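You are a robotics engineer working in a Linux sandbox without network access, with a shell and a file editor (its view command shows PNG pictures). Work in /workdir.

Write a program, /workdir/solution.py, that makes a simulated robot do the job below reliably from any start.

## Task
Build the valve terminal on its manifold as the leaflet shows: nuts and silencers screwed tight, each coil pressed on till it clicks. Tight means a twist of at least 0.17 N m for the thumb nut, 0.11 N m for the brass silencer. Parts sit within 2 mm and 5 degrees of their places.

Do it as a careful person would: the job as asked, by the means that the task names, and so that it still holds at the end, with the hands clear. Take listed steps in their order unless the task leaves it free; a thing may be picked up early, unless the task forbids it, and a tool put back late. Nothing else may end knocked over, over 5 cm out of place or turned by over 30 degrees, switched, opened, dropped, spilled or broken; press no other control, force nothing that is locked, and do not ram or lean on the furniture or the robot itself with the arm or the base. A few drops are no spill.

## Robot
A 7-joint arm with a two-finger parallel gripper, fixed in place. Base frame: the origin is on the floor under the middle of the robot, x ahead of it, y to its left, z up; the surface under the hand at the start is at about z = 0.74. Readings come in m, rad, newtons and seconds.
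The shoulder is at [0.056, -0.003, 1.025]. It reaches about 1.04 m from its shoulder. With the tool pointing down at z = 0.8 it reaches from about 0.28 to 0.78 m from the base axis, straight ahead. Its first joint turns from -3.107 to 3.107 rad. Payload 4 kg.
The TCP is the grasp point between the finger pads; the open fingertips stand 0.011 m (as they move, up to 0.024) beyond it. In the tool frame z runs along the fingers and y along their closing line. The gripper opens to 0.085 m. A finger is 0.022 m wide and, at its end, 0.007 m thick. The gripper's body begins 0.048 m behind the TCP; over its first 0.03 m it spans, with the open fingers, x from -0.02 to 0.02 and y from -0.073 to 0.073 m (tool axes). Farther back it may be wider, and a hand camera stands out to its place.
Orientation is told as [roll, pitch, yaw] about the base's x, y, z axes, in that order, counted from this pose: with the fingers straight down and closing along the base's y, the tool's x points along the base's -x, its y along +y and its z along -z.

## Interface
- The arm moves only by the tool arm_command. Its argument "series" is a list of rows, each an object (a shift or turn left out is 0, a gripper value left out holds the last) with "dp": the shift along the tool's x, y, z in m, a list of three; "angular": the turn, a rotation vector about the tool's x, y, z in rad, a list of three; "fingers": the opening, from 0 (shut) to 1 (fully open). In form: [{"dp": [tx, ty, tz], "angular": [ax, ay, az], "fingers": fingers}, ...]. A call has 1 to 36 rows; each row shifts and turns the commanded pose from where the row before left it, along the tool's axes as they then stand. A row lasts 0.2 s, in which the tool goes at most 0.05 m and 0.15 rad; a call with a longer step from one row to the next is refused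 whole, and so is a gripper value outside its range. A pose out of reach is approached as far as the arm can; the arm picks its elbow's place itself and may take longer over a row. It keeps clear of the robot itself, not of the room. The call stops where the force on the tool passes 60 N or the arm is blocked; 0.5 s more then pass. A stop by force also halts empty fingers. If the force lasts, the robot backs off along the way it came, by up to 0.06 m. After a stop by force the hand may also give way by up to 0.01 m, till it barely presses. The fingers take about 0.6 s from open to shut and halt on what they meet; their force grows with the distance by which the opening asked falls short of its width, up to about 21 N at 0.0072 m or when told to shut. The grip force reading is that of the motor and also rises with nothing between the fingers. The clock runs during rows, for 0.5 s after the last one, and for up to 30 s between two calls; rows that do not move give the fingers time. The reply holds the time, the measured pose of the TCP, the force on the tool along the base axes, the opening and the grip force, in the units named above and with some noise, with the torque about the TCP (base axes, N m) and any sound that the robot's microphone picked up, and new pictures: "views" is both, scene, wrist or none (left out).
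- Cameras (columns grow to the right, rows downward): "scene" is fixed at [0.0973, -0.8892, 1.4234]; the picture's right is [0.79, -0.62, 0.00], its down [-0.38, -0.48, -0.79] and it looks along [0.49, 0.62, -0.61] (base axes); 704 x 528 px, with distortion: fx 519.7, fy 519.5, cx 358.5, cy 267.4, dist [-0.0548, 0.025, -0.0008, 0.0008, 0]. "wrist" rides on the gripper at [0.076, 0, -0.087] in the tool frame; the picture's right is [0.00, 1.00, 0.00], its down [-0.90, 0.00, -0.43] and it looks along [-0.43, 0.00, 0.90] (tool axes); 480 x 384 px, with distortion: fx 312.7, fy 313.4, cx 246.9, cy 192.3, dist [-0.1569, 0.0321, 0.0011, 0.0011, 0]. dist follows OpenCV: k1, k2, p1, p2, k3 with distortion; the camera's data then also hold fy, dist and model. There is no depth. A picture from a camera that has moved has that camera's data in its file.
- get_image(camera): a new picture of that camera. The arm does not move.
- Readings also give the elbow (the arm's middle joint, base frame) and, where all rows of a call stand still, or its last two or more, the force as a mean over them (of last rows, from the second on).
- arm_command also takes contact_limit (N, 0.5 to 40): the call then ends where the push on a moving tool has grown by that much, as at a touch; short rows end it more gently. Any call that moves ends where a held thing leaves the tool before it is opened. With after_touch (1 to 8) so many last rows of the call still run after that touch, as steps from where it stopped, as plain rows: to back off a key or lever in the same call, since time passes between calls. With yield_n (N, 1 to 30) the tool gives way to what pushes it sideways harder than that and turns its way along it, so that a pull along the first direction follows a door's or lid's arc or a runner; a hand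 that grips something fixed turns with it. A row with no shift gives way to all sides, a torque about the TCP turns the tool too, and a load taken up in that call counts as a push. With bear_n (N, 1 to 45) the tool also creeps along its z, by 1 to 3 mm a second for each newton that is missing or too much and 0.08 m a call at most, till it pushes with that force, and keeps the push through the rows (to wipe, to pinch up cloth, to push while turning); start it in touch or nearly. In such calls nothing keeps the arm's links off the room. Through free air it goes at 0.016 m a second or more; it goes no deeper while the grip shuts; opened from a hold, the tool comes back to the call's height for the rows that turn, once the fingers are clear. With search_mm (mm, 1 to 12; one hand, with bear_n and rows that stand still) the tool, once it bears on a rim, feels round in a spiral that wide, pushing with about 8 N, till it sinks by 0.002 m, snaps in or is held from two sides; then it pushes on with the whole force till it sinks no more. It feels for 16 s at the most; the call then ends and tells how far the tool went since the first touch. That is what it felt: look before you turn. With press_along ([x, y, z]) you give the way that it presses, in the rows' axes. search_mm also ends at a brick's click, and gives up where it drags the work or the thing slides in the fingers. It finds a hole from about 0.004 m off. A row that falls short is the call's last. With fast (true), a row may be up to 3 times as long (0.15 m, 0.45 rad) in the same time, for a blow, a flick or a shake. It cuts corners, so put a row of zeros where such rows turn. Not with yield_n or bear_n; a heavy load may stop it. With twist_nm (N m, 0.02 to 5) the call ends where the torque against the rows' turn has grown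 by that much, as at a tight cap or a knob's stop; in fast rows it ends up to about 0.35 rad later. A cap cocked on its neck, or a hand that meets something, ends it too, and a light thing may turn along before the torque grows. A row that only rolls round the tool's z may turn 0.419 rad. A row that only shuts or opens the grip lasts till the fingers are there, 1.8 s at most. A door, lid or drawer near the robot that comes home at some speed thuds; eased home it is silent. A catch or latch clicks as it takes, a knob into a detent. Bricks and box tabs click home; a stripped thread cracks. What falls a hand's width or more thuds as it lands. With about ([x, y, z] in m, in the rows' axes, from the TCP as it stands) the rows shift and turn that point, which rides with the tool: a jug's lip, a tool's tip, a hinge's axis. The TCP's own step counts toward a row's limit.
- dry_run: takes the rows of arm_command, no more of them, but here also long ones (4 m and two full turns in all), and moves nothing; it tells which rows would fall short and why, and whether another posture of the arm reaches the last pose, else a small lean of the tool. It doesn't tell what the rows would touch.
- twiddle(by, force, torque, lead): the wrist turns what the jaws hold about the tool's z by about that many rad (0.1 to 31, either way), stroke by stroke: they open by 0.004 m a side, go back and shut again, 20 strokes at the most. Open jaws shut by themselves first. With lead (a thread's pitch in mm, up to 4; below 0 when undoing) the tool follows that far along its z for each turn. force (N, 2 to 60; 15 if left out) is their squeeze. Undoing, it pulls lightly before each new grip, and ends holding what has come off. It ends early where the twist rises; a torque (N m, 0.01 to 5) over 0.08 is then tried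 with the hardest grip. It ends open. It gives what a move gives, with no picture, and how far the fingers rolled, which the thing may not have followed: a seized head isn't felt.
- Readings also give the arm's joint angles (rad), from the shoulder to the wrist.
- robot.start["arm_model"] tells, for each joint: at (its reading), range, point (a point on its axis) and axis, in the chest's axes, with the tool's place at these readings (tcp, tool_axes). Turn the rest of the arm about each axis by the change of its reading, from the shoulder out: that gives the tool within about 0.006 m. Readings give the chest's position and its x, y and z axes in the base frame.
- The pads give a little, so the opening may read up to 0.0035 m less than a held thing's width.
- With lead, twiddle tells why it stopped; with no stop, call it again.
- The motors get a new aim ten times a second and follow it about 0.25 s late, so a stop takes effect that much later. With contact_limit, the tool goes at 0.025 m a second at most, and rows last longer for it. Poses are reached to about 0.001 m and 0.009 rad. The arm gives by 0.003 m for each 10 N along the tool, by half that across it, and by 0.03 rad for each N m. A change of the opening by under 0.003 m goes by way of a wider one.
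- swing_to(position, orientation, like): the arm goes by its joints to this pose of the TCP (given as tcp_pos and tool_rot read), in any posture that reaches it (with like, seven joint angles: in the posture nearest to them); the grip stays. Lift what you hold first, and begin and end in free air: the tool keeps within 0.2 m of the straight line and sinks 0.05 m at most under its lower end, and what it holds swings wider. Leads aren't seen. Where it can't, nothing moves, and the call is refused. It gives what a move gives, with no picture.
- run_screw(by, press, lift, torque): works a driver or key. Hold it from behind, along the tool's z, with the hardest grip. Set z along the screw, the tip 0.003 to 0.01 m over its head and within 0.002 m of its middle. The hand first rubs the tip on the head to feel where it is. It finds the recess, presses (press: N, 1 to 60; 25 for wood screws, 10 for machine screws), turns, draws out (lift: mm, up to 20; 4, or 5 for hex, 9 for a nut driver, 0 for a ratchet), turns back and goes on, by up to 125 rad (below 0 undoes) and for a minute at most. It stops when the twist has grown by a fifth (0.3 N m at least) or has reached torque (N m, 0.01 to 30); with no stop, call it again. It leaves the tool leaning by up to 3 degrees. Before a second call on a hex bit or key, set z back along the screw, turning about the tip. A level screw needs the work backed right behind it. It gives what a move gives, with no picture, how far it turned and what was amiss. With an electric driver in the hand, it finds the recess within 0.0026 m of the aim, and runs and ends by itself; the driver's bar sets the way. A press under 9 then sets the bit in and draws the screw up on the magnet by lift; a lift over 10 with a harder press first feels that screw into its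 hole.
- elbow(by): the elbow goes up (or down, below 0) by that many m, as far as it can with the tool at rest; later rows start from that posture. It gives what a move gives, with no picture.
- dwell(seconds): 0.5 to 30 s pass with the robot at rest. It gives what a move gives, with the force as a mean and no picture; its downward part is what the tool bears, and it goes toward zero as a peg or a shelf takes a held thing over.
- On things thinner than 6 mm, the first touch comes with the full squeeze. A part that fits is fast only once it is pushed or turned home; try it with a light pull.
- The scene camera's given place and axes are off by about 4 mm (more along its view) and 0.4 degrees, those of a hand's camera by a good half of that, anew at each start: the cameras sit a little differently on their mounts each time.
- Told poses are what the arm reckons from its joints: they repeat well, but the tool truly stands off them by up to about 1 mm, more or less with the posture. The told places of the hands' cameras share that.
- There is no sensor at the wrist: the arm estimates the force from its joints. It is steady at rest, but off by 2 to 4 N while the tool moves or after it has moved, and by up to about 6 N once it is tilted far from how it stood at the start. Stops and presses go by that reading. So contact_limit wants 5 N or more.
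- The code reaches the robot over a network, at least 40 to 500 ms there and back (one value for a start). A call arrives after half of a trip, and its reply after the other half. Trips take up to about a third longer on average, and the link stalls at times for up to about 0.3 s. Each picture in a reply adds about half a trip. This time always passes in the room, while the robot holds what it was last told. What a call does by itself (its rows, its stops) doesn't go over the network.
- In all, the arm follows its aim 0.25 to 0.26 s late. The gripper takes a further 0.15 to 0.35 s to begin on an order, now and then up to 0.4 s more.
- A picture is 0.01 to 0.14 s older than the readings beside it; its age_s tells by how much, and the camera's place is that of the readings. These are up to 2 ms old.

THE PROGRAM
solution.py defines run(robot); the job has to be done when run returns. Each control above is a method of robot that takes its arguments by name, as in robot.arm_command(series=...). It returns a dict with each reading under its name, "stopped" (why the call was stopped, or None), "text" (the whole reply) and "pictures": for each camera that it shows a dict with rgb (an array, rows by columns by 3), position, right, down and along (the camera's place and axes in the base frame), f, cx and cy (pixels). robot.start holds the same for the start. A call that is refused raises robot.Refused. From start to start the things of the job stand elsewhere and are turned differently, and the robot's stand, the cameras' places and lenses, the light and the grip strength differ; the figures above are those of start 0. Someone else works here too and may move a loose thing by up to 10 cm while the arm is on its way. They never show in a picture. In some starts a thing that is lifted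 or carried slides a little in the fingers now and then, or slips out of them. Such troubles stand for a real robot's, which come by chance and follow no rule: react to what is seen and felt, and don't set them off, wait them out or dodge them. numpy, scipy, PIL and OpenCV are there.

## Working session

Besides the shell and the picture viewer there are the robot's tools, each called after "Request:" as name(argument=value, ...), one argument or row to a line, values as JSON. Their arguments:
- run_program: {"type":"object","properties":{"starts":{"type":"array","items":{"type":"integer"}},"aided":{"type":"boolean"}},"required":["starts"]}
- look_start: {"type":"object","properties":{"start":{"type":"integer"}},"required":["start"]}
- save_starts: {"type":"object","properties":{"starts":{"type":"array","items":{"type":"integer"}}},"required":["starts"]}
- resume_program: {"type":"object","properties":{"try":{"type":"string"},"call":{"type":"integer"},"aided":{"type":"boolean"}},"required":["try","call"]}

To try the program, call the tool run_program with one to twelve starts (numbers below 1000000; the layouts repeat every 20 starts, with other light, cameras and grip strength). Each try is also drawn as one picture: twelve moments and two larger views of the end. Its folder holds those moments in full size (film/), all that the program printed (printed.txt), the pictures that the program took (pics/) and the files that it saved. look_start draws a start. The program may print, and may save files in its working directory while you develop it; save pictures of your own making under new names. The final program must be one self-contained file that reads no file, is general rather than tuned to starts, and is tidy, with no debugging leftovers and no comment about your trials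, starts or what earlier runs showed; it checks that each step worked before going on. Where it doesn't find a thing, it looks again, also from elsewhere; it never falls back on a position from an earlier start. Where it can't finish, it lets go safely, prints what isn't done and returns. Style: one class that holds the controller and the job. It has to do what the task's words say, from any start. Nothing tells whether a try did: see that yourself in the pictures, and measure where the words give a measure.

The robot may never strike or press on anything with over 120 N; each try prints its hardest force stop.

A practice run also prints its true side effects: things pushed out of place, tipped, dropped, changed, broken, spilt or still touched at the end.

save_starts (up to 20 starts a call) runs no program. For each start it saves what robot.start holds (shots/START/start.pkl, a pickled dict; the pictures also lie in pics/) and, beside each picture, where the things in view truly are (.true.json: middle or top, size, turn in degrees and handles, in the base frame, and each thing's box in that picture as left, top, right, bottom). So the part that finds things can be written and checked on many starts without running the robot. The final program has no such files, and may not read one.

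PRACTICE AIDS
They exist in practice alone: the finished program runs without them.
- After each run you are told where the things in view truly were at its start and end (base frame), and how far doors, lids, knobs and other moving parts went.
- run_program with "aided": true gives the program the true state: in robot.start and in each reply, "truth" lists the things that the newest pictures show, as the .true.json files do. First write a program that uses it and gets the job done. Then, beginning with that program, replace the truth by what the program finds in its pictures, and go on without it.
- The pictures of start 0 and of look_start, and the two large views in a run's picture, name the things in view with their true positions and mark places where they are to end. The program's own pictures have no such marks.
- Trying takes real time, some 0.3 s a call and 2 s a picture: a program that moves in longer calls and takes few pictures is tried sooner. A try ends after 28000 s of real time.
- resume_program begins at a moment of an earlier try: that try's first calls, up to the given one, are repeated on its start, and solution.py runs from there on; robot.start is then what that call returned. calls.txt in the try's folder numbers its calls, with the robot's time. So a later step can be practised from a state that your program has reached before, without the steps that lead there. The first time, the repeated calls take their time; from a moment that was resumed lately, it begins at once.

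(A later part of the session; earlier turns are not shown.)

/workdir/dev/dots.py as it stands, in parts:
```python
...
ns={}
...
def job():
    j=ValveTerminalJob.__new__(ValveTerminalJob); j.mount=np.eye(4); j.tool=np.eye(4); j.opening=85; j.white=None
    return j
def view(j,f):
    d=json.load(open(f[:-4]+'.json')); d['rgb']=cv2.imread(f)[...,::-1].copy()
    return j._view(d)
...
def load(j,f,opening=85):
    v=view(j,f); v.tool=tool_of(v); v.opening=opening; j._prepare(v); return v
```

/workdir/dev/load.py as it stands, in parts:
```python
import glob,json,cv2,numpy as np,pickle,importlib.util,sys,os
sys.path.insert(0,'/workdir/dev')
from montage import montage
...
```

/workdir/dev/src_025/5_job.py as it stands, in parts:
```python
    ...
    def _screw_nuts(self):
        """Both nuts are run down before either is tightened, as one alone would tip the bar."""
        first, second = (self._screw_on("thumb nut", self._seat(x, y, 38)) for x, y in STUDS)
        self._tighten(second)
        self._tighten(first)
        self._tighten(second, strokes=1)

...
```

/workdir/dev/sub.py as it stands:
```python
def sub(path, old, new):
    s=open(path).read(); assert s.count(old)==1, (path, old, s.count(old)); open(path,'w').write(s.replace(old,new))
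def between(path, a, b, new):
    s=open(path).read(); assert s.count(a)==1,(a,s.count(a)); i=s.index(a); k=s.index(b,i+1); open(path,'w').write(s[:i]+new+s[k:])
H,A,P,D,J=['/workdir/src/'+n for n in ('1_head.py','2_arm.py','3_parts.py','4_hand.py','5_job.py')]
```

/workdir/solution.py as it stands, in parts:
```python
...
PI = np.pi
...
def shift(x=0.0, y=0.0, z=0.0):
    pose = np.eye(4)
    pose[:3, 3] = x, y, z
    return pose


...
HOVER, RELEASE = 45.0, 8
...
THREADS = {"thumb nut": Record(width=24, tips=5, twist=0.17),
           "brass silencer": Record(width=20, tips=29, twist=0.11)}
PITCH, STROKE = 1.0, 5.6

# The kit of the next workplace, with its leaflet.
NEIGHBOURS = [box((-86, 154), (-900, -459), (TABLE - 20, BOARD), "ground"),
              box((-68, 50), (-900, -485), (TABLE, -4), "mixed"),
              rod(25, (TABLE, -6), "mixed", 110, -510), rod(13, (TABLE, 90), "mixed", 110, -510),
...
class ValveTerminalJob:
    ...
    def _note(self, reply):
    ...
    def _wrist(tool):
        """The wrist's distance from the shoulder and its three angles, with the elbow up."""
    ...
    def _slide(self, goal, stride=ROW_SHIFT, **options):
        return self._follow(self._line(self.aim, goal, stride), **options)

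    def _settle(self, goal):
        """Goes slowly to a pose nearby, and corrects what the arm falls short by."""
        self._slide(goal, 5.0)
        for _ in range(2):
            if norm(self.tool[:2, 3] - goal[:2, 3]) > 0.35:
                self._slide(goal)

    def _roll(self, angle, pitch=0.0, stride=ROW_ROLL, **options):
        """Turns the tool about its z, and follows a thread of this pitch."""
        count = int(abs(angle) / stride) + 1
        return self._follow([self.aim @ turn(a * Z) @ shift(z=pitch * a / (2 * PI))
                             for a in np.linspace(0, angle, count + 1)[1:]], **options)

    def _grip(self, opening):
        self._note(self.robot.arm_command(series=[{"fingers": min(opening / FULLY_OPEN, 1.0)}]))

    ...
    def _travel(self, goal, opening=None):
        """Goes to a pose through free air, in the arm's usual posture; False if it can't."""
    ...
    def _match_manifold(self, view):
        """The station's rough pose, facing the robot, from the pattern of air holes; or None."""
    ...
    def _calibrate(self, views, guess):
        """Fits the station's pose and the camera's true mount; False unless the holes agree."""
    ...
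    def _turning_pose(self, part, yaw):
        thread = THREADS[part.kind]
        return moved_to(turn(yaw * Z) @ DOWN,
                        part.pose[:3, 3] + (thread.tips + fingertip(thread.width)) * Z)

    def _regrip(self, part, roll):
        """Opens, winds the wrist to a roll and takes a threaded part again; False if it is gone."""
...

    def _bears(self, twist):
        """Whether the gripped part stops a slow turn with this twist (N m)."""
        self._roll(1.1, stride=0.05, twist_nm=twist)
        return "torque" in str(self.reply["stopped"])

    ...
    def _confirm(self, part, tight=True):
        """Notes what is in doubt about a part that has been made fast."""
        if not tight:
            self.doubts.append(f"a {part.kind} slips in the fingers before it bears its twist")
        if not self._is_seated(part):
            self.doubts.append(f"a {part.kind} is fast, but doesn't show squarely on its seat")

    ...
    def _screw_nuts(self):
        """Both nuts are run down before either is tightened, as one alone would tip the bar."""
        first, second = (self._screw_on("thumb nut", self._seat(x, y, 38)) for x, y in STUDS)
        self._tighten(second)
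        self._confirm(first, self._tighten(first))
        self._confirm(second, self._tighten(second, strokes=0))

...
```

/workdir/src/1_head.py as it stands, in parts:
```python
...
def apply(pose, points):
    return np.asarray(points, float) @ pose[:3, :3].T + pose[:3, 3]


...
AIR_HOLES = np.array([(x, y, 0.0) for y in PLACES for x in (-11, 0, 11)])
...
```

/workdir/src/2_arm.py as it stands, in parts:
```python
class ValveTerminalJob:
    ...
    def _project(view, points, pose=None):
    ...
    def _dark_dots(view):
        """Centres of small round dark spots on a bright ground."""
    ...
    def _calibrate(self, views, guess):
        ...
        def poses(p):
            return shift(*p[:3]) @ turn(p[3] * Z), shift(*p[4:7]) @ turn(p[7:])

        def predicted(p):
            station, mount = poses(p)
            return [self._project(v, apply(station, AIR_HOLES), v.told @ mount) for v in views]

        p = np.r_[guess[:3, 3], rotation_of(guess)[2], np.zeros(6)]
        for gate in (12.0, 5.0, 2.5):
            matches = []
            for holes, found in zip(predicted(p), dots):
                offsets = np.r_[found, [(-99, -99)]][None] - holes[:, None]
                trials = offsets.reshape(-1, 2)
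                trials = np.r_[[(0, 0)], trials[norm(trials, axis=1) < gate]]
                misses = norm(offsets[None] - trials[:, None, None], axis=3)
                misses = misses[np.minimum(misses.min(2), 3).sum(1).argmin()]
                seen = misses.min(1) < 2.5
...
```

Request:
run_program(
  starts=[138,136,105,119,107,72],
)

```text
start 138: the program ran to its end; ended at 542 s after 255 calls; force stops 0; side effects: none; picture: runs/029_start138/film.png
truly, at the start (base frame, m): seal plate middle [0.688, -0.093, 0.758], turned -92.0 degrees; seal plate middle [0.686, -0.136, 0.758], turned -92.0 degrees; seal plate middle [0.685, -0.179, 0.758], turned -92.0 degrees; seal plate middle [0.683, -0.222, 0.758], turned -92.0 degrees; seal plate middle [0.682, -0.265, 0.758], turned -92.0 degrees; blue valve middle [0.42, 0.017, 0.763], turned -146.0 degrees; red valve middle [0.522, 0.146, 0.771], turned -2.0 degrees; blanking block middle [0.541, 0.246, 0.753], turned 138.0 degrees; blue valve middle [0.71, 0.025, 0.763], turned -169.0 degrees; red valve middle [0.726, 0.174, 0.763], turned -45.0 degrees; clamp bar middle [0.595, -0.412, 0.762], turned 0.0 degrees; thumb nut middle [0.386, -0.39, 0.749], turned -152.0 degrees; thumb nut middle [0.414, -0.217, 0.749], turned -45.0 degrees; solenoid coil middle [0.51, -0.291, 0.761], turned 167.0 degrees; solenoid coil middle [0.685, -0.352, 0.753], turned -83.0 degrees; solenoid coil middle [0.611, -0.326, 0.761], turned 56.0 degrees
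truly, at the end (base frame, m): seal plate middle [0.688, -0.093, 0.758], turned -92.0 degrees; seal plate middle [0.686, -0.136, 0.758], turned -92.0 degrees; seal plate middle [0.685, -0.179, 0.758], turned -92.0 degrees; seal plate middle [0.683, -0.222, 0.758], turned -92.0 degrees; seal plate middle [0.682, -0.265, 0.758], turned -92.0 degrees; blue valve middle [0.42, 0.017, 0.763], turned -146.0 degrees; red valve middle [0.522, 0.146, 0.771], turned -2.0 degrees; blanking block middle [0.541, 0.246, 0.753], turned 138.0 degrees; blue valve middle [0.71, 0.025, 0.763], turned -169.0 degrees; red valve middle [0.726, 0.174, 0.763], turned -45.0 degrees; clamp bar middle [0.595, -0.412, 0.762], turned 0.0 degrees; thumb nut middle [0.386, -0.39, 0.749], turned -152.0 degrees; thumb nut middle [0.414, -0.217, 0.749], turned -45.0 degrees; solenoid coil middle [0.51, -0.291, 0.761], turned 167.0 degrees; solenoid coil middle [0.685, -0.352, 0.753], turned -83.0 degrees; solenoid coil middle [0.611, -0.326, 0.761], turned 56.0 degrees
grip 19.6 old True
2.4 0 held 0.153 0.160-0.89(-0.02,0.08) 0.100S0.43(-0.08,-0.21) 0.130S0.13(-0.15,-0.2) 0.145S0.15(-0.11,-0.1)
2.4 0 free 0.040 0.050-0.90(-0.1,-0.05) 0.030S0.09(-0.18,-0.23)
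2.4 1 held 0.048 0.160-0.89(-0.1,0.08) 0.100-0.90(-0.22,-0.23) 0.070-0.90(-0.31,-0.05) 0.055-0.90(-0.25,-0.2)
2.4 1 free 0.020 0.050-0.89(-0.19,-0.25) 0.030-0.89(-0.27,-0.44)
-0.5 0 held 0.092 0.160-0.90(-0.33,0.03) 0.100-0.89(-0.16,0.0) 0.070S0.78(-0.1,-0.32) 0.085S0.36(-0.15,-0.1)
-0.5 0 free 0.020 0.050-0.90(-0.33,-0.1) 0.030-0.90(-0.17,-0.26)
-0.5 1 held 0.092 0.160-0.90(-0.13,-0.21) 0.100-0.90(-0.18,-0.25) 0.070S0.37(-0.23,-0.22) 0.085S0.89(-0.19,0.11)
-0.5 1 free 0.020 0.050-0.89(-0.21,-0.05) 0.030-0.89(-0.36,-0.37)
twiddle 0.180 0.165S 0.205- 0.185- 0.175S

start 136: the program ran to its end; ended at 538 s after 256 calls; force stops 0; side effects: none; picture: runs/029_start136/film.png
truly, at the start (base frame, m): seal plate middle [0.679, 0.171, 0.758], turned -90.0 degrees; seal plate middle [0.679, 0.128, 0.758], turned -90.0 degrees; seal plate middle [0.679, 0.085, 0.758], turned -90.0 degrees; seal plate middle [0.679, 0.042, 0.758], turned -90.0 degrees; seal plate middle [0.679, -0.001, 0.758], turned -90.0 degrees; blue valve middle [0.526, 0.479, 0.771], turned -93.0 degrees; red valve middle [0.375, 0.088, 0.763], turned 16.0 degrees; blanking block middle [0.524, 0.419, 0.761], turned 168.0 degrees; blue valve middle [0.696, 0.288, 0.763], turned 115.0 degrees; red valve middle [0.46, 0.378, 0.771], turned -172.0 degrees; clamp bar middle [0.595, -0.112, 0.762], turned 0.0 degrees; thumb nut middle [0.764, -0.191, 0.749], turned -17.0 degrees; thumb nut middle [0.387, -0.258, 0.749], turned -46.0 degrees; solenoid coil middle [0.849, -0.16, 0.753], turned 40.0 degrees; solenoid coil middle [0.41, -0.187, 0.753], turned -41.0 degrees; solenoid coil middle [0.69, -0.064, 0.753], turned -173.0 degrees
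truly, at the end (base frame, m): seal plate middle [0.679, 0.171, 0.758], turned -90.0 degrees; seal plate middle [0.679, 0.128, 0.758], turned -90.0 degrees; seal plate middle [0.679, 0.085, 0.758], turned -90.0 degrees; seal plate middle [0.679, 0.042, 0.758], turned -90.0 degrees; seal plate middle [0.679, -0.001, 0.758], turned -90.0 degrees; blue valve middle [0.526, 0.479, 0.771], turned -93.0 degrees; red valve middle [0.375, 0.088, 0.763], turned 16.0 degrees; blanking block middle [0.524, 0.419, 0.761], turned 168.0 degrees; blue valve middle [0.696, 0.288, 0.763], turned 115.0 degrees; red valve middle [0.46, 0.378, 0.771], turned -172.0 degrees; clamp bar middle [0.595, -0.112, 0.762], turned 0.0 degrees; thumb nut middle [0.764, -0.191, 0.749], turned -17.0 degrees; thumb nut middle [0.387, -0.258, 0.749], turned -46.0 degrees; solenoid coil middle [0.41, -0.187, 0.753], turned -41.0 degrees; solenoid coil middle [0.69, -0.064, 0.753], turned -173.0 degrees; solenoid coil middle [0.583, -0.15, 0.761], turned -128.0 degrees
grip 29.7 old True
2.4 0 held 0.273 0.160S0.02(0.13,-0.07) 0.220S0.28(-0.13,-0.05) 0.250S0.74(0.03,-0.01) 0.265S0.16(-0.08,-0.08)
2.4 0 free 0.080 0.050S0.29(-0.12,0.05) 0.070S0.21(-0.09,0.29)
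2.4 1 held 0.242 0.160S0.01(0.06,0.17) 0.220S0.77(0.1,0.07) 0.250-0.89(0.16,0.15) 0.235S0.03(0.11,-0.15)
2.4 1 free 0.060 0.050S0.06(-0.02,0.09) 0.070-0.90(0.1,-0.03)
-0.5 0 held 0.273 0.160S0.34(0.15,-0.06) 0.220S0.24(0.03,0.11) 0.250S0.15(0.0,-0.01) 0.265S0.12(0.0,0.14)
-0.5 0 free 0.040 0.050-0.90(0.06,0.01) 0.030S0.60(0.12,0.09)
-0.5 1 held 0.273 0.160S0.08(-0.1,-0.06) 0.220S0.18(0.08,0.0) 0.250S0.24(0.19,0.09) 0.265S0.19(0.01,0.04)
-0.5 1 free 0.060 0.050S0.11(-0.02,0.15) 0.070-0.90(0.14,-0.08)
twiddle 0.220 0.165S 0.205S 0.225- 0.215S

start 105: the program ran to its end; ended at 475 s after 251 calls; force stops 0; side effects: none; picture: runs/029_start105/film.png
truly, at the start (base frame, m): seal plate middle [0.684, 0.317, 0.758], turned -91.0 degrees; seal plate middle [0.683, 0.274, 0.758], turned -91.0 degrees; seal plate middle [0.682, 0.231, 0.758], turned -91.0 degrees; seal plate middle [0.681, 0.188, 0.758], turned -91.0 degrees; seal plate middle [0.681, 0.146, 0.758], turned -91.0 degrees; blue valve middle [0.61, 0.474, 0.771], turned 103.0 degrees; red valve middle [0.341, 0.211, 0.763], turned 70.0 degrees; blanking block middle [0.646, 0.388, 0.757], turned 83.0 degrees; blue valve middle [0.722, 0.405, 0.763], turned -16.0 degrees; red valve middle [0.367, 0.531, 0.763], turned -119.0 degrees; clamp bar middle [0.595, -0.012, 0.762], turned 0.0 degrees; thumb nut middle [0.557, -0.059, 0.757], turned -147.0 degrees; thumb nut middle [0.42, -0.087, 0.749], turned 9.0 degrees; solenoid coil middle [0.637, -0.19, 0.753], turned -3.0 degrees; solenoid coil middle [0.42, -0.251, 0.753], turned -116.0 degrees; solenoid coil middle [0.762, -0.21, 0.753], turned 165.0 degrees
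truly, at the end (base frame, m): seal plate middle [0.684, 0.317, 0.758], turned -91.0 degrees; seal plate middle [0.683, 0.274, 0.758], turned -91.0 degrees; seal plate middle [0.682, 0.231, 0.758], turned -91.0 degrees; seal plate middle [0.681, 0.188, 0.758], turned -91.0 degrees; seal plate middle [0.681, 0.146, 0.758], turned -91.0 degrees; blue valve middle [0.61, 0.474, 0.771], turned 103.0 degrees; red valve middle [0.341, 0.211, 0.763], turned 70.0 degrees; blanking block middle [0.646, 0.388, 0.757], turned 83.0 degrees; blue valve middle [0.722, 0.405, 0.763], turned -16.0 degrees; red valve middle [0.367, 0.531, 0.763], turned -119.0 degrees; clamp bar middle [0.595, -0.012, 0.762], turned 0.0 degrees; thumb nut middle [0.557, -0.059, 0.757], turned -147.0 degrees; thumb nut middle [0.42, -0.087, 0.749], turned 9.0 degrees; solenoid coil middle [0.42, -0.251, 0.753], turned -116.0 degrees; solenoid coil middle [0.466, 0.07, 0.753], turned -152.0 degrees; brass silencer middle [0.375, -0.07, 0.761], turned 39.0 degrees
grip 20.4 old True
2.4 0 held 0.228 0.160S0.16(-0.14,0.0) 0.220S0.24(-0.02,-0.11) 0.250-0.89(0.0,-0.02) 0.235-0.90(-0.06,0.09)
2.4 0 free 0.020 0.050-0.90(-0.1,-0.02) 0.030-0.90(-0.14,-0.11)
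2.4 1 held 0.167 0.160S0.54(-0.15,-0.08) 0.220-0.89(-0.05,0.02) 0.190-0.90(-0.14,0.03) 0.175-0.89(-0.07,-0.09)
2.4 1 free 0.020 0.050-0.90(-0.08,-0.11) 0.030-0.90(-0.08,-0.13)
-0.5 0 held 0.213 0.160S0.79(-0.06,-0.08) 0.220-0.89(-0.12,0.14) 0.190S0.20(-0.03,0.0) 0.205S0.80(-0.05,-0.25)
-0.5 0 free 0.020 0.050-0.90(-0.11,-0.07) 0.030-0.90(-0.04,-0.05)
-0.5 1 held 0.153 0.160-0.89(-0.15,0.09) 0.100S0.02(-0.03,-0.16) 0.130S0.47(-0.2,-0.1) 0.145S0.03(-0.07,-0.2)
-0.5 1 free 0.020 0.050-0.90(-0.02,-0.09) 0.030-0.89(-0.07,-0.16)
twiddle 0.180 0.165S 0.205- 0.185- 0.175S

start 119: the program ran to its end; ended at 589 s after 255 calls; force stops 0; side effects: none; picture: runs/029_start119/film.png
truly, at the start (base frame, m): seal plate middle [0.688, 0.341, 0.758], turned -87.0 degrees; seal plate middle [0.69, 0.298, 0.758], turned -87.0 degrees; seal plate middle [0.692, 0.255, 0.758], turned -87.0 degrees; seal plate middle [0.694, 0.212, 0.758], turned -87.0 degrees; seal plate middle [0.696, 0.169, 0.758], turned -87.0 degrees; blue valve middle [0.519, 0.51, 0.771], turned 160.0 degrees; red valve middle [0.812, 0.538, 0.763], turned 13.0 degrees; blanking block middle [0.374, 0.539, 0.753], turned -2.0 degrees; blue valve middle [0.697, 0.405, 0.763], turned 88.0 degrees; red valve middle [0.442, 0.32, 0.763], turned -52.0 degrees; clamp bar middle [0.605, 0.046, 0.762], turned 0.0 degrees; thumb nut middle [0.802, -0.009, 0.749], turned -162.0 degrees; thumb nut middle [0.674, -0.14, 0.749], turned -91.0 degrees; solenoid coil middle [0.326, 0.157, 0.753], turned 29.0 degrees; solenoid coil middle [0.316, 0.077, 0.753], turned 14.0 degrees; solenoid coil middle [0.64, 0.107, 0.751], turned 83.0 degrees
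truly, at the end (base frame, m): seal plate middle [0.688, 0.341, 0.758], turned -87.0 degrees; seal plate middle [0.69, 0.298, 0.758], turned -87.0 degrees; seal plate middle [0.692, 0.255, 0.758], turned -87.0 degrees; seal plate middle [0.694, 0.212, 0.758], turned -87.0 degrees; seal plate middle [0.696, 0.169, 0.758], turned -87.0 degrees; blue valve middle [0.519, 0.51, 0.771], turned 160.0 degrees; red valve middle [0.812, 0.538, 0.763], turned 13.0 degrees; blanking block middle [0.374, 0.539, 0.753], turned -2.0 degrees; blue valve middle [0.697, 0.405, 0.763], turned 88.0 degrees; red valve middle [0.442, 0.32, 0.763], turned -52.0 degrees; clamp bar middle [0.605, 0.046, 0.762], turned 0.0 degrees; thumb nut middle [0.802, -0.009, 0.749], turned -162.0 degrees; thumb nut middle [0.674, -0.14, 0.749], turned -91.0 degrees; solenoid coil middle [0.326, 0.157, 0.753], turned 29.0 degrees; solenoid coil middle [0.316, 0.077, 0.753], turned 14.0 degrees; solenoid coil middle [0.64, 0.107, 0.751], turned 83.0 degrees
grip 20.0 old True
2.4 0 held 0.213 0.160S0.27(-0.04,-0.07) 0.220-0.89(0.12,-0.02) 0.190S0.22(-0.03,0.02) 0.205S0.44(-0.03,0.0)
2.4 0 free 0.060 0.050S0.26(-0.01,-0.06) 0.070-0.90(-0.04,-0.04)
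2.4 1 held 0.198 0.160S0.63(-0.06,-0.09) 0.220-0.90(-0.14,0.08) 0.190S0.31(-0.03,-0.11) 0.205-0.90(-0.17,0.09)
2.4 1 free 0.040 0.050-0.90(-0.03,-0.19) 0.030S0.15(0.0,-0.14)
-0.5 0 held 0.167 0.160S0.12(0.03,-0.11) 0.220-0.90(-0.02,0.13) 0.190-0.89(-0.12,0.13) 0.175-0.89(-0.03,0.05)
-0.5 0 free 0.020 0.050-0.90(-0.06,-0.07) 0.030-0.90(-0.09,0.01)
-0.5 1 held 0.182 0.160S0.60(-0.09,-0.19) 0.220-0.89(-0.07,0.07) 0.190-0.90(-0.14,0.19) 0.175S0.15(-0.1,-0.1)
-0.5 1 free 0.040 0.050-0.90(-0.23,0.0) 0.030S0.11(-0.19,0.04)
twiddle 0.170 0.165S 0.205- 0.185- 0.175-

start 107: the program ran to its end; ended at 509 s after 270 calls; force stops 0; side effects: none; picture: runs/029_start107/film.png
truly, at the start (base frame, m): seal plate middle [0.682, 0.371, 0.758], turned -89.0 degrees; seal plate middle [0.682, 0.328, 0.758], turned -89.0 degrees; seal plate middle [0.682, 0.285, 0.758], turned -89.0 degrees; seal plate middle [0.683, 0.242, 0.758], turned -89.0 degrees; seal plate middle [0.683, 0.199, 0.758], turned -89.0 degrees; blue valve middle [0.476, 0.654, 0.763], turned 167.0 degrees; red valve middle [0.342, 0.542, 0.763], turned -72.0 degrees; blanking block middle [0.776, 0.532, 0.753], turned 154.0 degrees; blue valve middle [0.722, 0.455, 0.763], turned -1.0 degrees; red valve middle [0.484, 0.365, 0.768], turned 121.0 degrees; clamp bar middle [0.595, 0.038, 0.762], turned 0.0 degrees; thumb nut middle [0.398, 0.107, 0.749], turned 119.0 degrees; thumb nut middle [0.757, -0.141, 0.749], turned -129.0 degrees; solenoid coil middle [0.428, 0.227, 0.753], turned 26.0 degrees; solenoid coil middle [0.363, -0.04, 0.753], turned 52.0 degrees; solenoid coil middle [0.714, 0.139, 0.753], turned -67.0 degrees
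truly, at the end (base frame, m): seal plate middle [0.682, 0.371, 0.758], turned -89.0 degrees; seal plate middle [0.682, 0.328, 0.758], turned -89.0 degrees; seal plate middle [0.682, 0.285, 0.758], turned -89.0 degrees; seal plate middle [0.683, 0.242, 0.758], turned -89.0 degrees; blue valve middle [0.476, 0.654, 0.763], turned 167.0 degrees; red valve middle [0.342, 0.542, 0.763], turned -72.0 degrees; blanking block middle [0.776, 0.532, 0.753], turned 154.0 degrees; blue valve middle [0.722, 0.455, 0.763], turned -1.0 degrees; red valve middle [0.484, 0.365, 0.768], turned 121.0 degrees; clamp bar middle [0.595, 0.038, 0.762], turned 0.0 degrees; thumb nut middle [0.398, 0.107, 0.749], turned 119.0 degrees; thumb nut middle [0.757, -0.141, 0.749], turned -129.0 degrees; solenoid coil middle [0.428, 0.227, 0.753], turned 26.0 degrees; solenoid coil middle [0.363, -0.04, 0.753], turned 52.0 degrees; brass silencer middle [0.578, 0.408, 0.788], turned -147.0 degrees; brass silencer middle [0.347, -0.151, 0.761], turned -141.0 degrees
grip 20.4 old True
2.4 0 held 0.242 0.160S0.01(0.03,-0.15) 0.220S0.11(-0.08,-0.08) 0.250-0.90(0.09,0.12) 0.235S0.48(0.0,-0.04)
2.4 0 free 0.080 0.050S0.13(0.02,0.24) 0.070S0.05(0.02,-0.07)
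2.4 1 held 0.228 0.160S0.02(0.04,-0.04) 0.220S0.26(0.04,-0.05) 0.250-0.89(0.15,0.1) 0.235-0.90(0.13,0.23)
2.4 1 free 0.080 0.050S0.01(0.04,-0.14) 0.070S0.10(-0.02,0.05)
-0.5 0 held 0.242 0.160S0.04(0.0,-0.03) 0.220S0.24(-0.07,0.07) 0.250-0.90(0.14,0.05) 0.235S0.17(-0.09,0.13)
-0.5 0 free 0.080 0.050S0.02(0.04,-0.03) 0.070S0.26(-0.04,0.03)
-0.5 1 held 0.273 0.160S0.18(0.12,0.03) 0.220S0.57(0.02,-0.02) 0.250S0.45(0.05,0.08) 0.265S0.19(-0.06,-0.02)
-0.5 1 free 0.080 0.050S0.54(-0.01,-0.02) 0.070S0.18(0.0,0.14)
twiddle 0.210 0.165S 0.205S 0.225- 0.215-

start 72: the program ran to its end; ended at 511 s after 266 calls; force stops 0; side effects: none; picture: runs/029_start72/film.png
truly, at the start (base frame, m): seal plate middle [0.687, 0.28, 0.758], turned -89.0 degrees; seal plate middle [0.688, 0.237, 0.758], turned -89.0 degrees; seal plate middle [0.688, 0.194, 0.758], turned -89.0 degrees; seal plate middle [0.689, 0.151, 0.758], turned -89.0 degrees; seal plate middle [0.69, 0.108, 0.758], turned -89.0 degrees; blue valve middle [0.585, 0.623, 0.763], turned 124.0 degrees; red valve middle [0.459, 0.318, 0.763], turned -141.0 degrees; blanking block middle [0.681, 0.36, 0.753], turned 133.0 degrees; blue valve middle [0.634, 0.485, 0.771], turned -151.0 degrees; red valve middle [0.529, 0.415, 0.771], turned -121.0 degrees; clamp bar middle [0.595, -0.012, 0.762], turned 0.0 degrees; thumb nut middle [0.503, -0.053, 0.757], turned -38.0 degrees; thumb nut middle [0.335, 0.01, 0.749], turned -144.0 degrees; solenoid coil middle [0.765, -0.201, 0.753], turned -101.0 degrees; solenoid coil middle [0.473, -0.149, 0.761], turned -86.0 degrees; solenoid coil middle [0.661, 0.051, 0.753], turned 42.0 degrees
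truly, at the end (base frame, m): seal plate middle [0.687, 0.28, 0.758], turned -89.0 degrees; seal plate middle [0.688, 0.237, 0.758], turned -89.0 degrees; seal plate middle [0.688, 0.194, 0.758], turned -89.0 degrees; seal plate middle [0.689, 0.151, 0.758], turned -89.0 degrees; seal plate middle [0.69, 0.108, 0.758], turned -89.0 degrees; blue valve middle [0.585, 0.623, 0.763], turned 124.0 degrees; red valve middle [0.459, 0.318, 0.763], turned -141.0 degrees; blanking block middle [0.681, 0.36, 0.753], turned 133.0 degrees; blue valve middle [0.634, 0.485, 0.771], turned -151.0 degrees; red valve middle [0.529, 0.415, 0.771], turned -121.0 degrees; clamp bar middle [0.595, -0.012, 0.762], turned 0.0 degrees; thumb nut middle [0.503, -0.053, 0.757], turned -38.0 degrees; thumb nut middle [0.335, 0.01, 0.749], turned -144.0 degrees; solenoid coil middle [0.765, -0.201, 0.753], turned -101.0 degrees; solenoid coil middle [0.473, -0.149, 0.761], turned -86.0 degrees; solenoid coil middle [0.661, 0.051, 0.753], turned 42.0 degrees
grip 43.7 old True
2.4 0 held 0.273 0.160S0.28(0.25,-0.05) 0.220S0.10(0.19,0.04) 0.250S0.13(0.15,-0.05) 0.265S0.13(0.05,-0.02)
2.4 0 free 0.080 0.050S0.05(0.06,0.17) 0.070S0.29(0.05,-0.11)
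2.4 1 held 0.273 0.160S0.04(0.2,-0.02) 0.220S0.26(0.13,-0.05) 0.250S0.21(0.18,-0.21) 0.265S0.06(-0.15,-0.06)
2.4 1 free 0.060 0.050S0.24(0.09,0.25) 0.070-0.89(0.1,0.16)
-0.5 0 held 0.273 0.160S0.01(0.07,0.04) 0.220S0.02(-0.04,0.06) 0.250S0.02(-0.06,-0.14) 0.265S0.13(0.1,-0.01)
-0.5 0 free 0.080 0.050S0.05(-0.05,0.1) 0.070S0.12(-0.01,0.12)
-0.5 1 held 0.273 0.160S0.02(-0.09,-0.18) 0.220S0.01(-0.04,-0.2) 0.250S0.02(-0.03,-0.18) 0.265S0.02(0.04,0.03)
-0.5 1 free 0.060 0.050S0.04(0.04,0.13) 0.070-0.89(0.15,-0.18)
twiddle 0.240 0.165S 0.205S 0.225S 0.235S
```

```bash
cd /workdir; grep -n "def _tighten" -B22 -A42 runs/025_start105/solution.py | cut -c1-130; for r in runs/025_*; do echo -n "$r "; grep -c twiddle $r/calls.txt; done; for r in runs/023_* runs/022_*; do echo -n "$(grep -c twiddle $r/calls.txt) "; done
```

```text
1819-    def _regrip(self, part, stroke):
1820-        """Opens, winds the wrist back for a stroke and takes a threaded part again."""
1821-        width = THREADS[part.kind].width
1822-        self._grip(width + 6)
1823-        self._roll(self._wrist(self.aim).roll - stroke / 2)
1824-        self._slide(self._turning_pose(part, self._lean_and_yaw(self.aim)[1]))
1825-        self._grip(0)
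1826-        if abs(self.opening - width) > 3:
1827-            raise RuntimeError(f"the {part.kind} isn't on its thread any more")
1828-
1829-    def _screw_on(self, kind, seat):
1830-        """Screws a part on till it is just clear of its seat."""
1831-        goal = self._place(kind, seat, self._start_thread)
1832-        part = self.held
1833-        part.pose, part.built = goal, True
1834-        angle = 2 * PI * (part.to_go - 0.5) / PITCH
1835-        strokes = int(angle / STROKE) + 1
1836-        for _ in range(strokes):
1837-            self._regrip(part, angle / strokes)
1838-            self._roll(angle / strokes, PITCH)
1839-        return self._let_go(goal)
1840-
1841:    def _tighten(self, part, strokes=2):
1842-        """Turns a part with the hardest grip till the fingers slip, and measures its twist."""
1843-        thread = THREADS[part.kind]
1844-        tool = self._turning_pose(part, np.arctan2(part.pose[1, 3], part.pose[0, 3]) + PI)
1845-        if not self._travel(tool @ shift(z=-HOVER), thread.width + 8):
1846-            raise RuntimeError(f"the arm doesn't get to the {part.kind}")
1847-        self._settle(tool @ shift(z=-HOVER + 10))
1848-        self._slide(tool, 4.0, contact_limit=8)
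1849-        for _ in range(4):
1850-            for _ in range(strokes):
1851-                self._regrip(part, STROKE)
1852-                self._roll(STROKE, PITCH / 2, 0.2)
1853-            self._regrip(part, 2.0)
1854-            reply = self.robot.twiddle(by=1.0, force=60, torque=1.1 * thread.twist, lead=PITCH)
1855-            self._note(reply)
1856-            self.aim = self.tool.copy()
1857-            if "rose to the torque" in reply["text"]:
1858-                break
1859-            strokes = 1
1860-        else:
1861-            self.doubts.append(f"a {part.kind} slips in the fingers before it bears its twist")
1862-        self._grip(thread.width + RELEASE)
1863-        self._slide(self.aim @ shift(z=-HOVER), 12.0)
1864-        self._confirm(part)
1865-
1866-    def _confirm(self, part):
1867-        if not self._is_seated(part):
1868-            self.doubts.append(f"a {part.kind} is fast, but doesn't show squarely on its seat")
1869-
1870-    # ------------------------------------------------------------------------ the job
1871-
1872-    def _seat(self, x, y, z, yaw=0.0):
1873-        return self.station @ shift(x, y, z) @ turn(yaw * Z)
1874-
1875-    def _find_things(self):
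1876-        self._take_stock(self._find_station() + self._survey())
1877-
1878-    def _lay_seals(self):
1879-        for y in PLACES:
1880-            self._lay("seal plate", self._seat(0, y, 0))
1881-
1882-    def _lay_valves(self):
1883-        for y, kind in zip(PLACES, VALVE_ORDER):
runs/025_start102 5
runs/025_start103 5
runs/025_start105 8
runs/025_start106 8
runs/025_start107 6
runs/025_start109 5
runs/025_start110 5
runs/025_start111 5
runs/025_start113 6
runs/025_start114 5
runs/025_start115 5
runs/025_start119 9
6 6 9 5 5 5 5 5 5 5 5 5 5 0 5 0 5 5 5 6 5 5 5 5 
```

```bash
cd /workdir; export OMP_NUM_THREADS=1 OPENBLAS_NUM_THREADS=1; cat > /tmp/e.py <<'E'
import sys; sys.path.insert(0,'/workdir/dev')
from sub import *
sub(H,'''PITCH, STROKE = 1.0, 5.6
''','''PITCH, STROKE = 1.0, 5.6
# How the twist is tried, first with a margin: its factor, and the roll of the wrist.
TWIST_TRIALS = ((1.1, 1.0), (1.1, 0.0), (1.0, 1.5), (1.0, 0.5), (1.0, -0.5), (1.0, 2.0),
                (1.0, 1.0), (1.0, 0.0))
''')
between(J,"    def _bears(","    def _confirm(",'''    def _turn_hard(self, part):
        """One stroke with the hardest grip, which slips on a part that is home."""
        if not self._regrip(part, STROKE / 2):
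            raise RuntimeError(f"the {part.kind} isn't on its thread any more")
        self._roll(STROKE, PITCH / 2, 0.2)

    def _bears(self, part, twist, roll):
        """Whether a part stops a turn with this twist (N m), tried with the wrist at a roll."""
        if not self._regrip(part, roll):
            return False
        reply = self._note(self.robot.twiddle(by=1.0, force=60, torque=twist, lead=PITCH))
        self.aim = self.tool.copy()
        return "rose to the torque" in reply["text"]

    def _tighten(self, part, strokes=3):
        """Turns a part by some strokes, then on till it bears its twist; False if it never does."""
        thread = THREADS[part.kind]
        tool = self._turning_pose(part, np.arctan2(part.pose[1, 3], part.pose[0, 3]) + PI)
        if not self._travel(tool @ shift(z=-HOVER), thread.width + 8):
            raise RuntimeError(f"the arm doesn't get to the {part.kind}")
        self._settle(tool @ shift(z=-HOVER + 10))
        self._slide(tool, 4.0, contact_limit=8)
        for _ in range(strokes - 1):
            self._turn_hard(part)
        for factor, roll in TWIST_TRIALS:
            self._turn_hard(part)
            tight = self._bears(part, factor * thread.twist, roll)
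            if tight:
                break
        self._grip(thread.width + RELEASE)
        self._slide(self.aim @ shift(z=-HOVER), 12.0)
        return tight

''')
sub(J,"self._tighten(second, strokes=0)","self._tighten(second, strokes=1)")
E
python3 /tmp/e.py; cat src/[0-9]*.py > solution.py; awk 'length>100' src/*.py; python3 -c "
import ast;ast.parse(open('solution.py').read())
import solution"; diff dev/clean_028.py solution.py; cat > /tmp/t2.py <<'E'
import sys; sys.path.insert(0,'/workdir/dev')
from dots import *
for run in ['023_start72','025_start107','028_start121','029_start107','029_start72','029_start136']:
    j=job(); fs=sorted(glob.glob(f'/workdir/runs/{run}/pics/*_wrist.png'))[1:5]
    V=[view(j,f) for f in fs]; g=j._match_manifold(V[0])
    print(run,[int(j._calibrate(V,g@shift(x,y))) for y in (0,38,-38) for x in (0,11,-11)],g[:2,3].round(1),getattr(j,'station',g)[:2,3].round(1))
E
timeout 100 python3 /tmp/t2.py
```

```text
266a267,268
> # The parts that look much the same on their heads as on their feet.
> DECEPTIVE_PARTS = ("thumb nut", "solenoid coil", "blanking block")
458a461,463
> # How the twist is tried, first with a margin: its factor, and the roll of the wrist.
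> TWIST_TRIALS = ((1.1, 1.0), (1.1, 0.0), (1.0, 1.5), (1.0, 0.5), (1.0, -0.5), (1.0, 2.0),
>                 (1.0, 1.0), (1.0, 0.0))
775c780
<         mask = (depth > 0.5) & (ground > 0.45 * np.median(grey))
---
>         mask = (depth > 0.33) & (ground > 0.45 * np.median(grey))
779c784
<             if 5 <= area <= 200 and area > 0.55 * w * h and max(w, h) <= 2 * min(w, h):
---
>             if 4 <= area <= 200 and area > 0.55 * w * h and max(w, h) <= 2 * min(w, h):
863c868
<         for hint in self._station_hints():
---
>         for span, hint in product((350, 260), self._station_hints()):
865c870
<             first = self._look(hint, 350, yaws=yaw + np.array([PI / 2, -PI / 2]))
---
>             first = self._look(hint, span, yaws=yaw + np.array([PI / 2, -PI / 2]))
1296c1301
<         if part.tries > 0.5:
---
>         if part.tries > (0 if part.kind in DECEPTIVE_PARTS else 0.5):
1436a1442
>         plain = part.pose[2, 2] > 0.9999 and part.tries < 1 and part.kind not in DECEPTIVE_PARTS
1440c1446
<             if views and part.pose[2, 2] > 0.9999 and part.tries < 1 and self._stays(part, views):
---
>             if views and plain and self._stays(part, views):
1806,1807c1812,1813
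<         """Turns the held part till it has caught its thread, and notes how far it has to go."""
<         part, start = self.held, self.tool[2, 3]
---
>         """Turns the held part till it has caught its thread; how far it has to go, or None."""
>         start = self.tool[2, 3]
1811,1812c1817
<                 part.to_go = LEAD_IN[part.kind][1] - (start - self.tool[2, 3])
<                 return True
---
>                 return LEAD_IN[self.held.kind][1] - (start - self.tool[2, 3])
1814c1819
<         return False
---
>         return None
1821,1822c1826,1827
<     def _regrip(self, part, stroke):
<         """Opens, winds the wrist back for a stroke and takes a threaded part again."""
---
>     def _regrip(self, part, roll):
>         """Opens, winds the wrist to a roll and takes a threaded part again; False if it is gone."""
1825c1830
<         self._roll(self._wrist(self.aim).roll - stroke / 2)
---
>         self._roll(self._wrist(self.aim).roll - roll)
1828,1829c1833
<         if abs(self.opening - width) > 3:
<             raise RuntimeError(f"the {part.kind} isn't on its thread any more")
---
>         return abs(self.opening - width) < 3
1831,1836c1835,1841
<     def _screw_on(self, kind, seat):
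<         """Screws a part on till it is just clear of its seat."""
<         goal = self._place(kind, seat, self._start_thread)
<         part = self.held
<         part.pose, part.built = goal, True
<         angle = 2 * PI * (part.to_go - 0.5) / PITCH
---
>     def _run_down(self, seat):
>         """Screws the held part on till it is just clear of its seat; False if it doesn't take."""
>         part, to_go = self.held, self._start_thread()
>         if to_go is None:
>             return False
>         part.pose, part.built = seat, True
>         angle = 2 * PI * max(to_go - 0.5, 0) / PITCH
1839c1844,1846
<             self._regrip(part, angle / strokes)
---
>             if not self._regrip(part, angle / strokes / 2):
>                 self._lose(self._let_go(seat))
>                 return False
1841c1848
<         return self._let_go(goal)
---
>         return True
1843,1846c1850,1851
<     def _bears(self, twist):
<         """Whether the gripped part stops a slow turn with this twist (N m)."""
<         self._roll(1.1, stride=0.05, twist_nm=twist)
<         return "torque" in str(self.reply["stopped"])
---
>     def _screw_on(self, kind, seat):
>         return self._let_go(self._place(kind, seat, lambda: self._run_down(seat)))
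1848,1849c1853,1857
<     def _tighten(self, part, strokes=2):
<         """Turns a part with the hardest grip; False unless it comes to bear its twist.
---
>     def _turn_hard(self, part):
>         """One stroke with the hardest grip, which slips on a part that is home."""
>         if not self._regrip(part, STROKE / 2):
>             raise RuntimeError(f"the {part.kind} isn't on its thread any more")
>         self._roll(STROKE, PITCH / 2, 0.2)
1851,1852c1859,1868
<         The twist is tried at the start of each stroke that follows the given number of them.
<         """
---
>     def _bears(self, part, twist, roll):
>         """Whether a part stops a turn with this twist (N m), tried with the wrist at a roll."""
>         if not self._regrip(part, roll):
>             return False
>         reply = self._note(self.robot.twiddle(by=1.0, force=60, torque=twist, lead=PITCH))
>         self.aim = self.tool.copy()
>         return "rose to the torque" in reply["text"]
> 
>     def _tighten(self, part, strokes=3):
>         """Turns a part by some strokes, then on till it bears its twist; False if it never does."""
1859,1862c1875,1879
<         for margin in [None] * strokes + [1.1] * 3 + [1.0] * 4:
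<             self._regrip(part, STROKE)
<             tight = margin is not None and self._bears(margin * thread.twist)
<             self._roll(self._wrist(self.aim).roll + STROKE / 2, PITCH / 2, 0.2)
---
>         for _ in range(strokes - 1):
>             self._turn_hard(part)
>         for factor, roll in TWIST_TRIALS:
>             self._turn_hard(part)
>             tight = self._bears(part, factor * thread.twist, roll)
1900c1917
<         self._confirm(second, self._tighten(second, strokes=0))
---
>         self._confirm(second, self._tighten(second, strokes=1))
023_start72 [0, 0, 0, 0, 0, 0, 0, 0, 0] [564.1 211.5] [564.1 211.5]
025_start107 [0, 0, 0, 0, 0, 0, 0, 0, 0] [563.  259.2] [563.  259.2]
028_start121 [1, 0, 0, 0, 0, 0, 0, 0, 0] [560.4 160.9] [560.9 159.5]
029_start107 [0, 0, 0, 0, 0, 0, 0, 0, 0] [563.  259.2] [563.  259.2]
029_start72 [0, 0, 0, 0, 0, 0, 0, 0, 0] [564.1 211.5] [564.1 211.5]
029_start136 [1, 0, 0, 0, 0, 0, 0, 0, 0] [557.7 108. ] [559.5 109.4]
```

```bash
cd /workdir; export OMP_NUM_THREADS=1 OPENBLAS_NUM_THREADS=1; cat > /tmp/t2.py <<'E'
import sys; sys.path.insert(0,'/workdir/dev')
from dots import *
T=[]
for run in ['029_start107','029_start72']:
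    j=job(); fs=sorted(glob.glob(f'/workdir/runs/{run}/pics/*_wrist.png'))[1:9]
    V=[view(j,f) for f in fs]; g=j._match_manifold(V[0]); row=[]
    for v in V:
        d=j._dark_dots(v); h=j._project(v,apply(g,AIR_HOLES)); e=norm(h[:,None]-d,axis=2).min(1)
        print(run,len(d),e.round(0).astype(int))
        im=v.rgb.copy()
        for q in d: cv2.circle(im,tuple(np.int32(q.round())),5,(255,0,255))
        row.append(im)
    T.append(np.hstack(row[:4]))
    print(j._calibrate(V[4:8],j._match_manifold(V[4])))
cv2.imwrite('/tmp/m.png',cv2.resize(np.vstack(T),None,fx=.85,fy=.85)[...,::-1])
E
timeout 100 python3 /tmp/t2.py
```

```text
029_start107 99 [1 1 1 1 1 1 0 0 0 0 0 0 1 1 1]
029_start107 70 [5 5 5 4 4 4 2 3 3 2 2 2 2 2 2]
029_start107 39 [7 8 9 7 7 8 6 7 7 6 6 7 6 7 7]
029_start107 68 [ 7  7  8  7  8  9  9  9 10 10 11 11 12 12 11]
029_start107 83 [4 3 4 4 4 4 4 4 4 4 4 5 4 4 5]
029_start107 76 [4 5 5 5 5 5 5 5 6 6 6 6 6 7 7]
029_start107 68 [ 7  7  8  7  8  9  9  9 10 10 11 11 12 12 12]
029_start107 37 [8 8 9 7 7 8 6 7 8 6 7 8 7 7 8]Traceback (most recent call last):
  File "/tmp/t2.py", line 14, in <module>
    print(j._calibrate(V[4:8],j._match_manifold(V[4])))
          ~~~~~~~~~~~~^^^^^^^^^^^^^^^^^^^^^^^^^^^^^^^^
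  File "<string>", line 823, in _calibrate
TypeError: 'NoneType' object is not subscriptable
```

View /tmp/m.png

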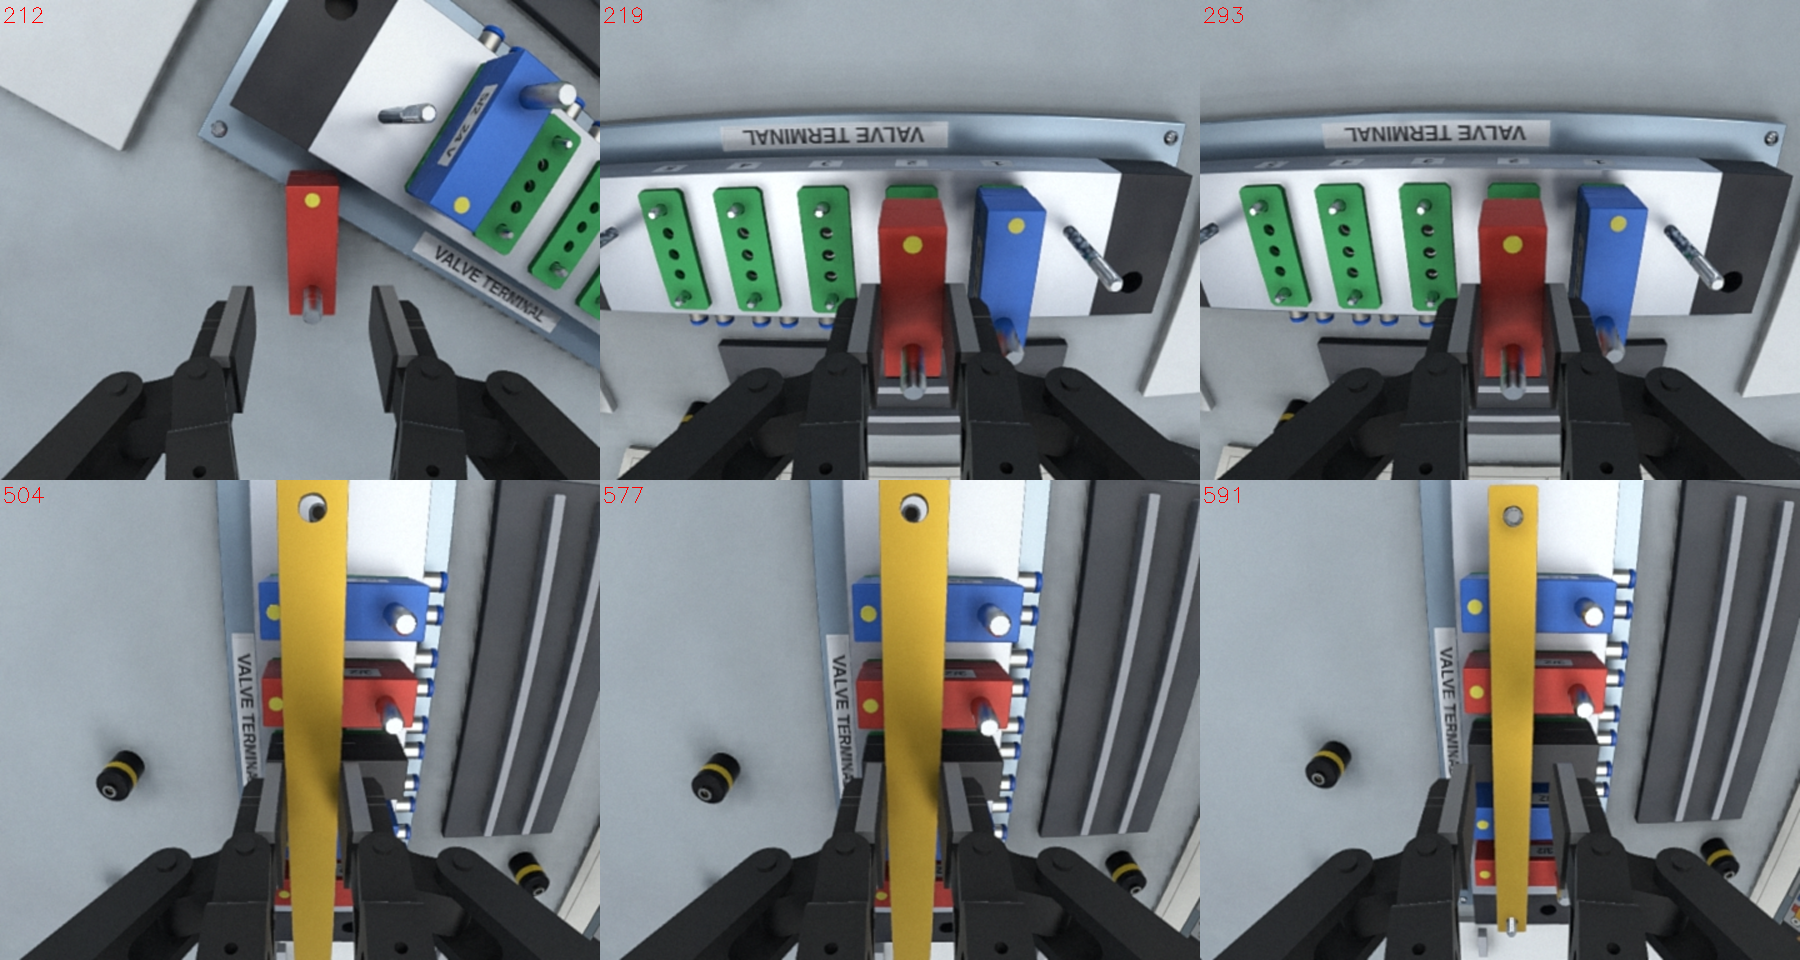

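```bash
cd /workdir; export OMP_NUM_THREADS=1 OPENBLAS_NUM_THREADS=1; sed -i 's/for gate in (12.0, 5.0, 2.5):/for gate in (25.0, 8.0, 2.5):/' src/2_arm.py; cat > /tmp/t2.py <<'E'
import sys; sys.path.insert(0,'/workdir/dev')
from dots import *
runs=sorted(glob.glob('/workdir/runs/02[23589]_*'))
n=0
for run in runs:
    if run.endswith('028_start136'): continue
    j=job(); fs=sorted(glob.glob(f'{run}/pics/*_wrist.png'))[1:5]; got=[]
    for blur in (0,0.8):
        V=[view(j,f) for f in fs]
        if blur:
            for v in V: v.rgb=cv2.GaussianBlur(v.rgb,(0,0),blur)
        j.mount=np.eye(4); g=j._match_manifold(V[0])
        ok=g is not None and j._calibrate(V,g); got.append(ok); n+=ok
    if not all(got): print(run[-12:],got,g is not None)
    if ok and run[14:17] in ('022','023'):
        import pickle,os
        if os.path.exists(run+'/snaps.pkl'):
            d=pickle.load(open(run+'/snaps.pkl','rb')); e=np.abs(d['station']-j.station)[:3,3].max(); m=np.abs(d['mount']-j.mount)[:3,3].max()
            if max(e,m)>0.15: print(run[-12:],'diff',round(e,2),round(m,2))
print(n,2*len(runs)-2)
E
timeout 300 python3 /tmp/t2.py
```

```text
/022_start45 [False, False] True
/023_start72 [False, False] True
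025_start107 [False, False] True
028_start127 [True, False] True
029_start107 [False, False] True
029_start119 [False, False] True
/029_start72 [False, False] True
93 106
```

```bash
cd /workdir; export OMP_NUM_THREADS=1 OPENBLAS_NUM_THREADS=1; cat > /tmp/t2.py <<'E'
import sys; sys.path.insert(0,'/workdir/dev')
from dots import *
import scipy.optimize as so
def ls(f,p,**k):
    r=so.least_squares(f,p,**k); e=norm(r.fun[:-7].reshape(-1,2),axis=1); print('  n',len(e),'ok',(e<.7).sum(),'med',np.median(e).round(2),r.x.round(3)); return r
ns['least_squares']=ls
np.set_printoptions(suppress=True,linewidth=200)
T=[]
for run in ['029_start107','029_start72','029_start119','022_start45']:
    j=job(); fs=sorted(glob.glob(f'/workdir/runs/{run}/pics/*_wrist.png'))[1:5]
    V=[view(j,f) for f in fs]; g=j._match_manifold(V[0]); row=[]; print(run,g[:3,3].round(1))
    for v in V:
        d=j._dark_dots(v); h=j._project(v,apply(g,AIR_HOLES))
        im=v.rgb.copy()
        for q in d: cv2.circle(im,tuple(np.int32(q.round())),5,(255,0,255))
        for q in h: cv2.circle(im,tuple(np.int32(q.round())),1,(255,0,0),-1)
        row.append(im)
    T.append(np.hstack(row[:4]))
    print(j._calibrate(V,g))
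cv2.imwrite('/tmp/m.png',cv2.resize(np.vstack(T[:3]),None,fx=.95,fy=.95)[...,::-1])
E
timeout 100 python3 /tmp/t2.py
```

```text
029_start107 [563.  259.2 774. ]
  n 47 ok 5 med 3.08 [568.014 258.431 773.768  -0.007   0.612  -1.598  -6.643  -0.013   0.012  -0.   ]
  n 44 ok 12 med 3.33 [567.184 258.028 773.8     0.001   2.853  -0.753  -3.202  -0.01    0.002  -0.001]
  n 27 ok 27 med 0.09 [559.886 260.671 773.816   0.007  -0.995  -1.887  -5.167  -0.     -0.003  -0.001]
False
029_start72 [564.1 211.5 774. ]
  n 56 ok 15 med 1.34 [564.792 213.619 773.982  -0.003  -1.793  -3.738  -1.353  -0.014   0.002   0.001]
  n 56 ok 15 med 1.34 [564.792 213.619 773.982  -0.003  -1.793  -3.738  -1.353  -0.014   0.002   0.001]
  n 30 ok 30 med 0.08 [558.994 209.683 773.868  -0.001   4.118  -1.355  -2.422  -0.002   0.004  -0.   ]
False
029_start119 [559.5 262.8 774. ]
  n 49 ok 16 med 0.98 [557.311 264.353 774.282  -0.004  -1.804  -5.155   1.263  -0.007   0.      0.   ]
  n 41 ok 40 med 0.14 [554.167 266.22  774.244   0.001  -4.938  -6.902   1.11   -0.004   0.002   0.002]
  n 40 ok 40 med 0.13 [554.205 266.207 774.24    0.001  -4.926  -6.892   1.071  -0.004   0.002   0.002]
False
022_start45 [558.6 214.9 774. ]
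  n 53 ok 15 med 1.37 [562.985 211.64  773.844  -0.009  -3.047  -2.499  -1.602   0.005  -0.     -0.   ]
  n 56 ok 19 med 0.83 [564.69  213.052 773.866  -0.007  -4.849  -2.487  -2.674   0.002  -0.001   0.001]
  n 30 ok 30 med 0.08 [558.065 214.608 773.838  -0.004  -0.001   0.634  -1.449   0.001   0.001  -0.   ]
False
```

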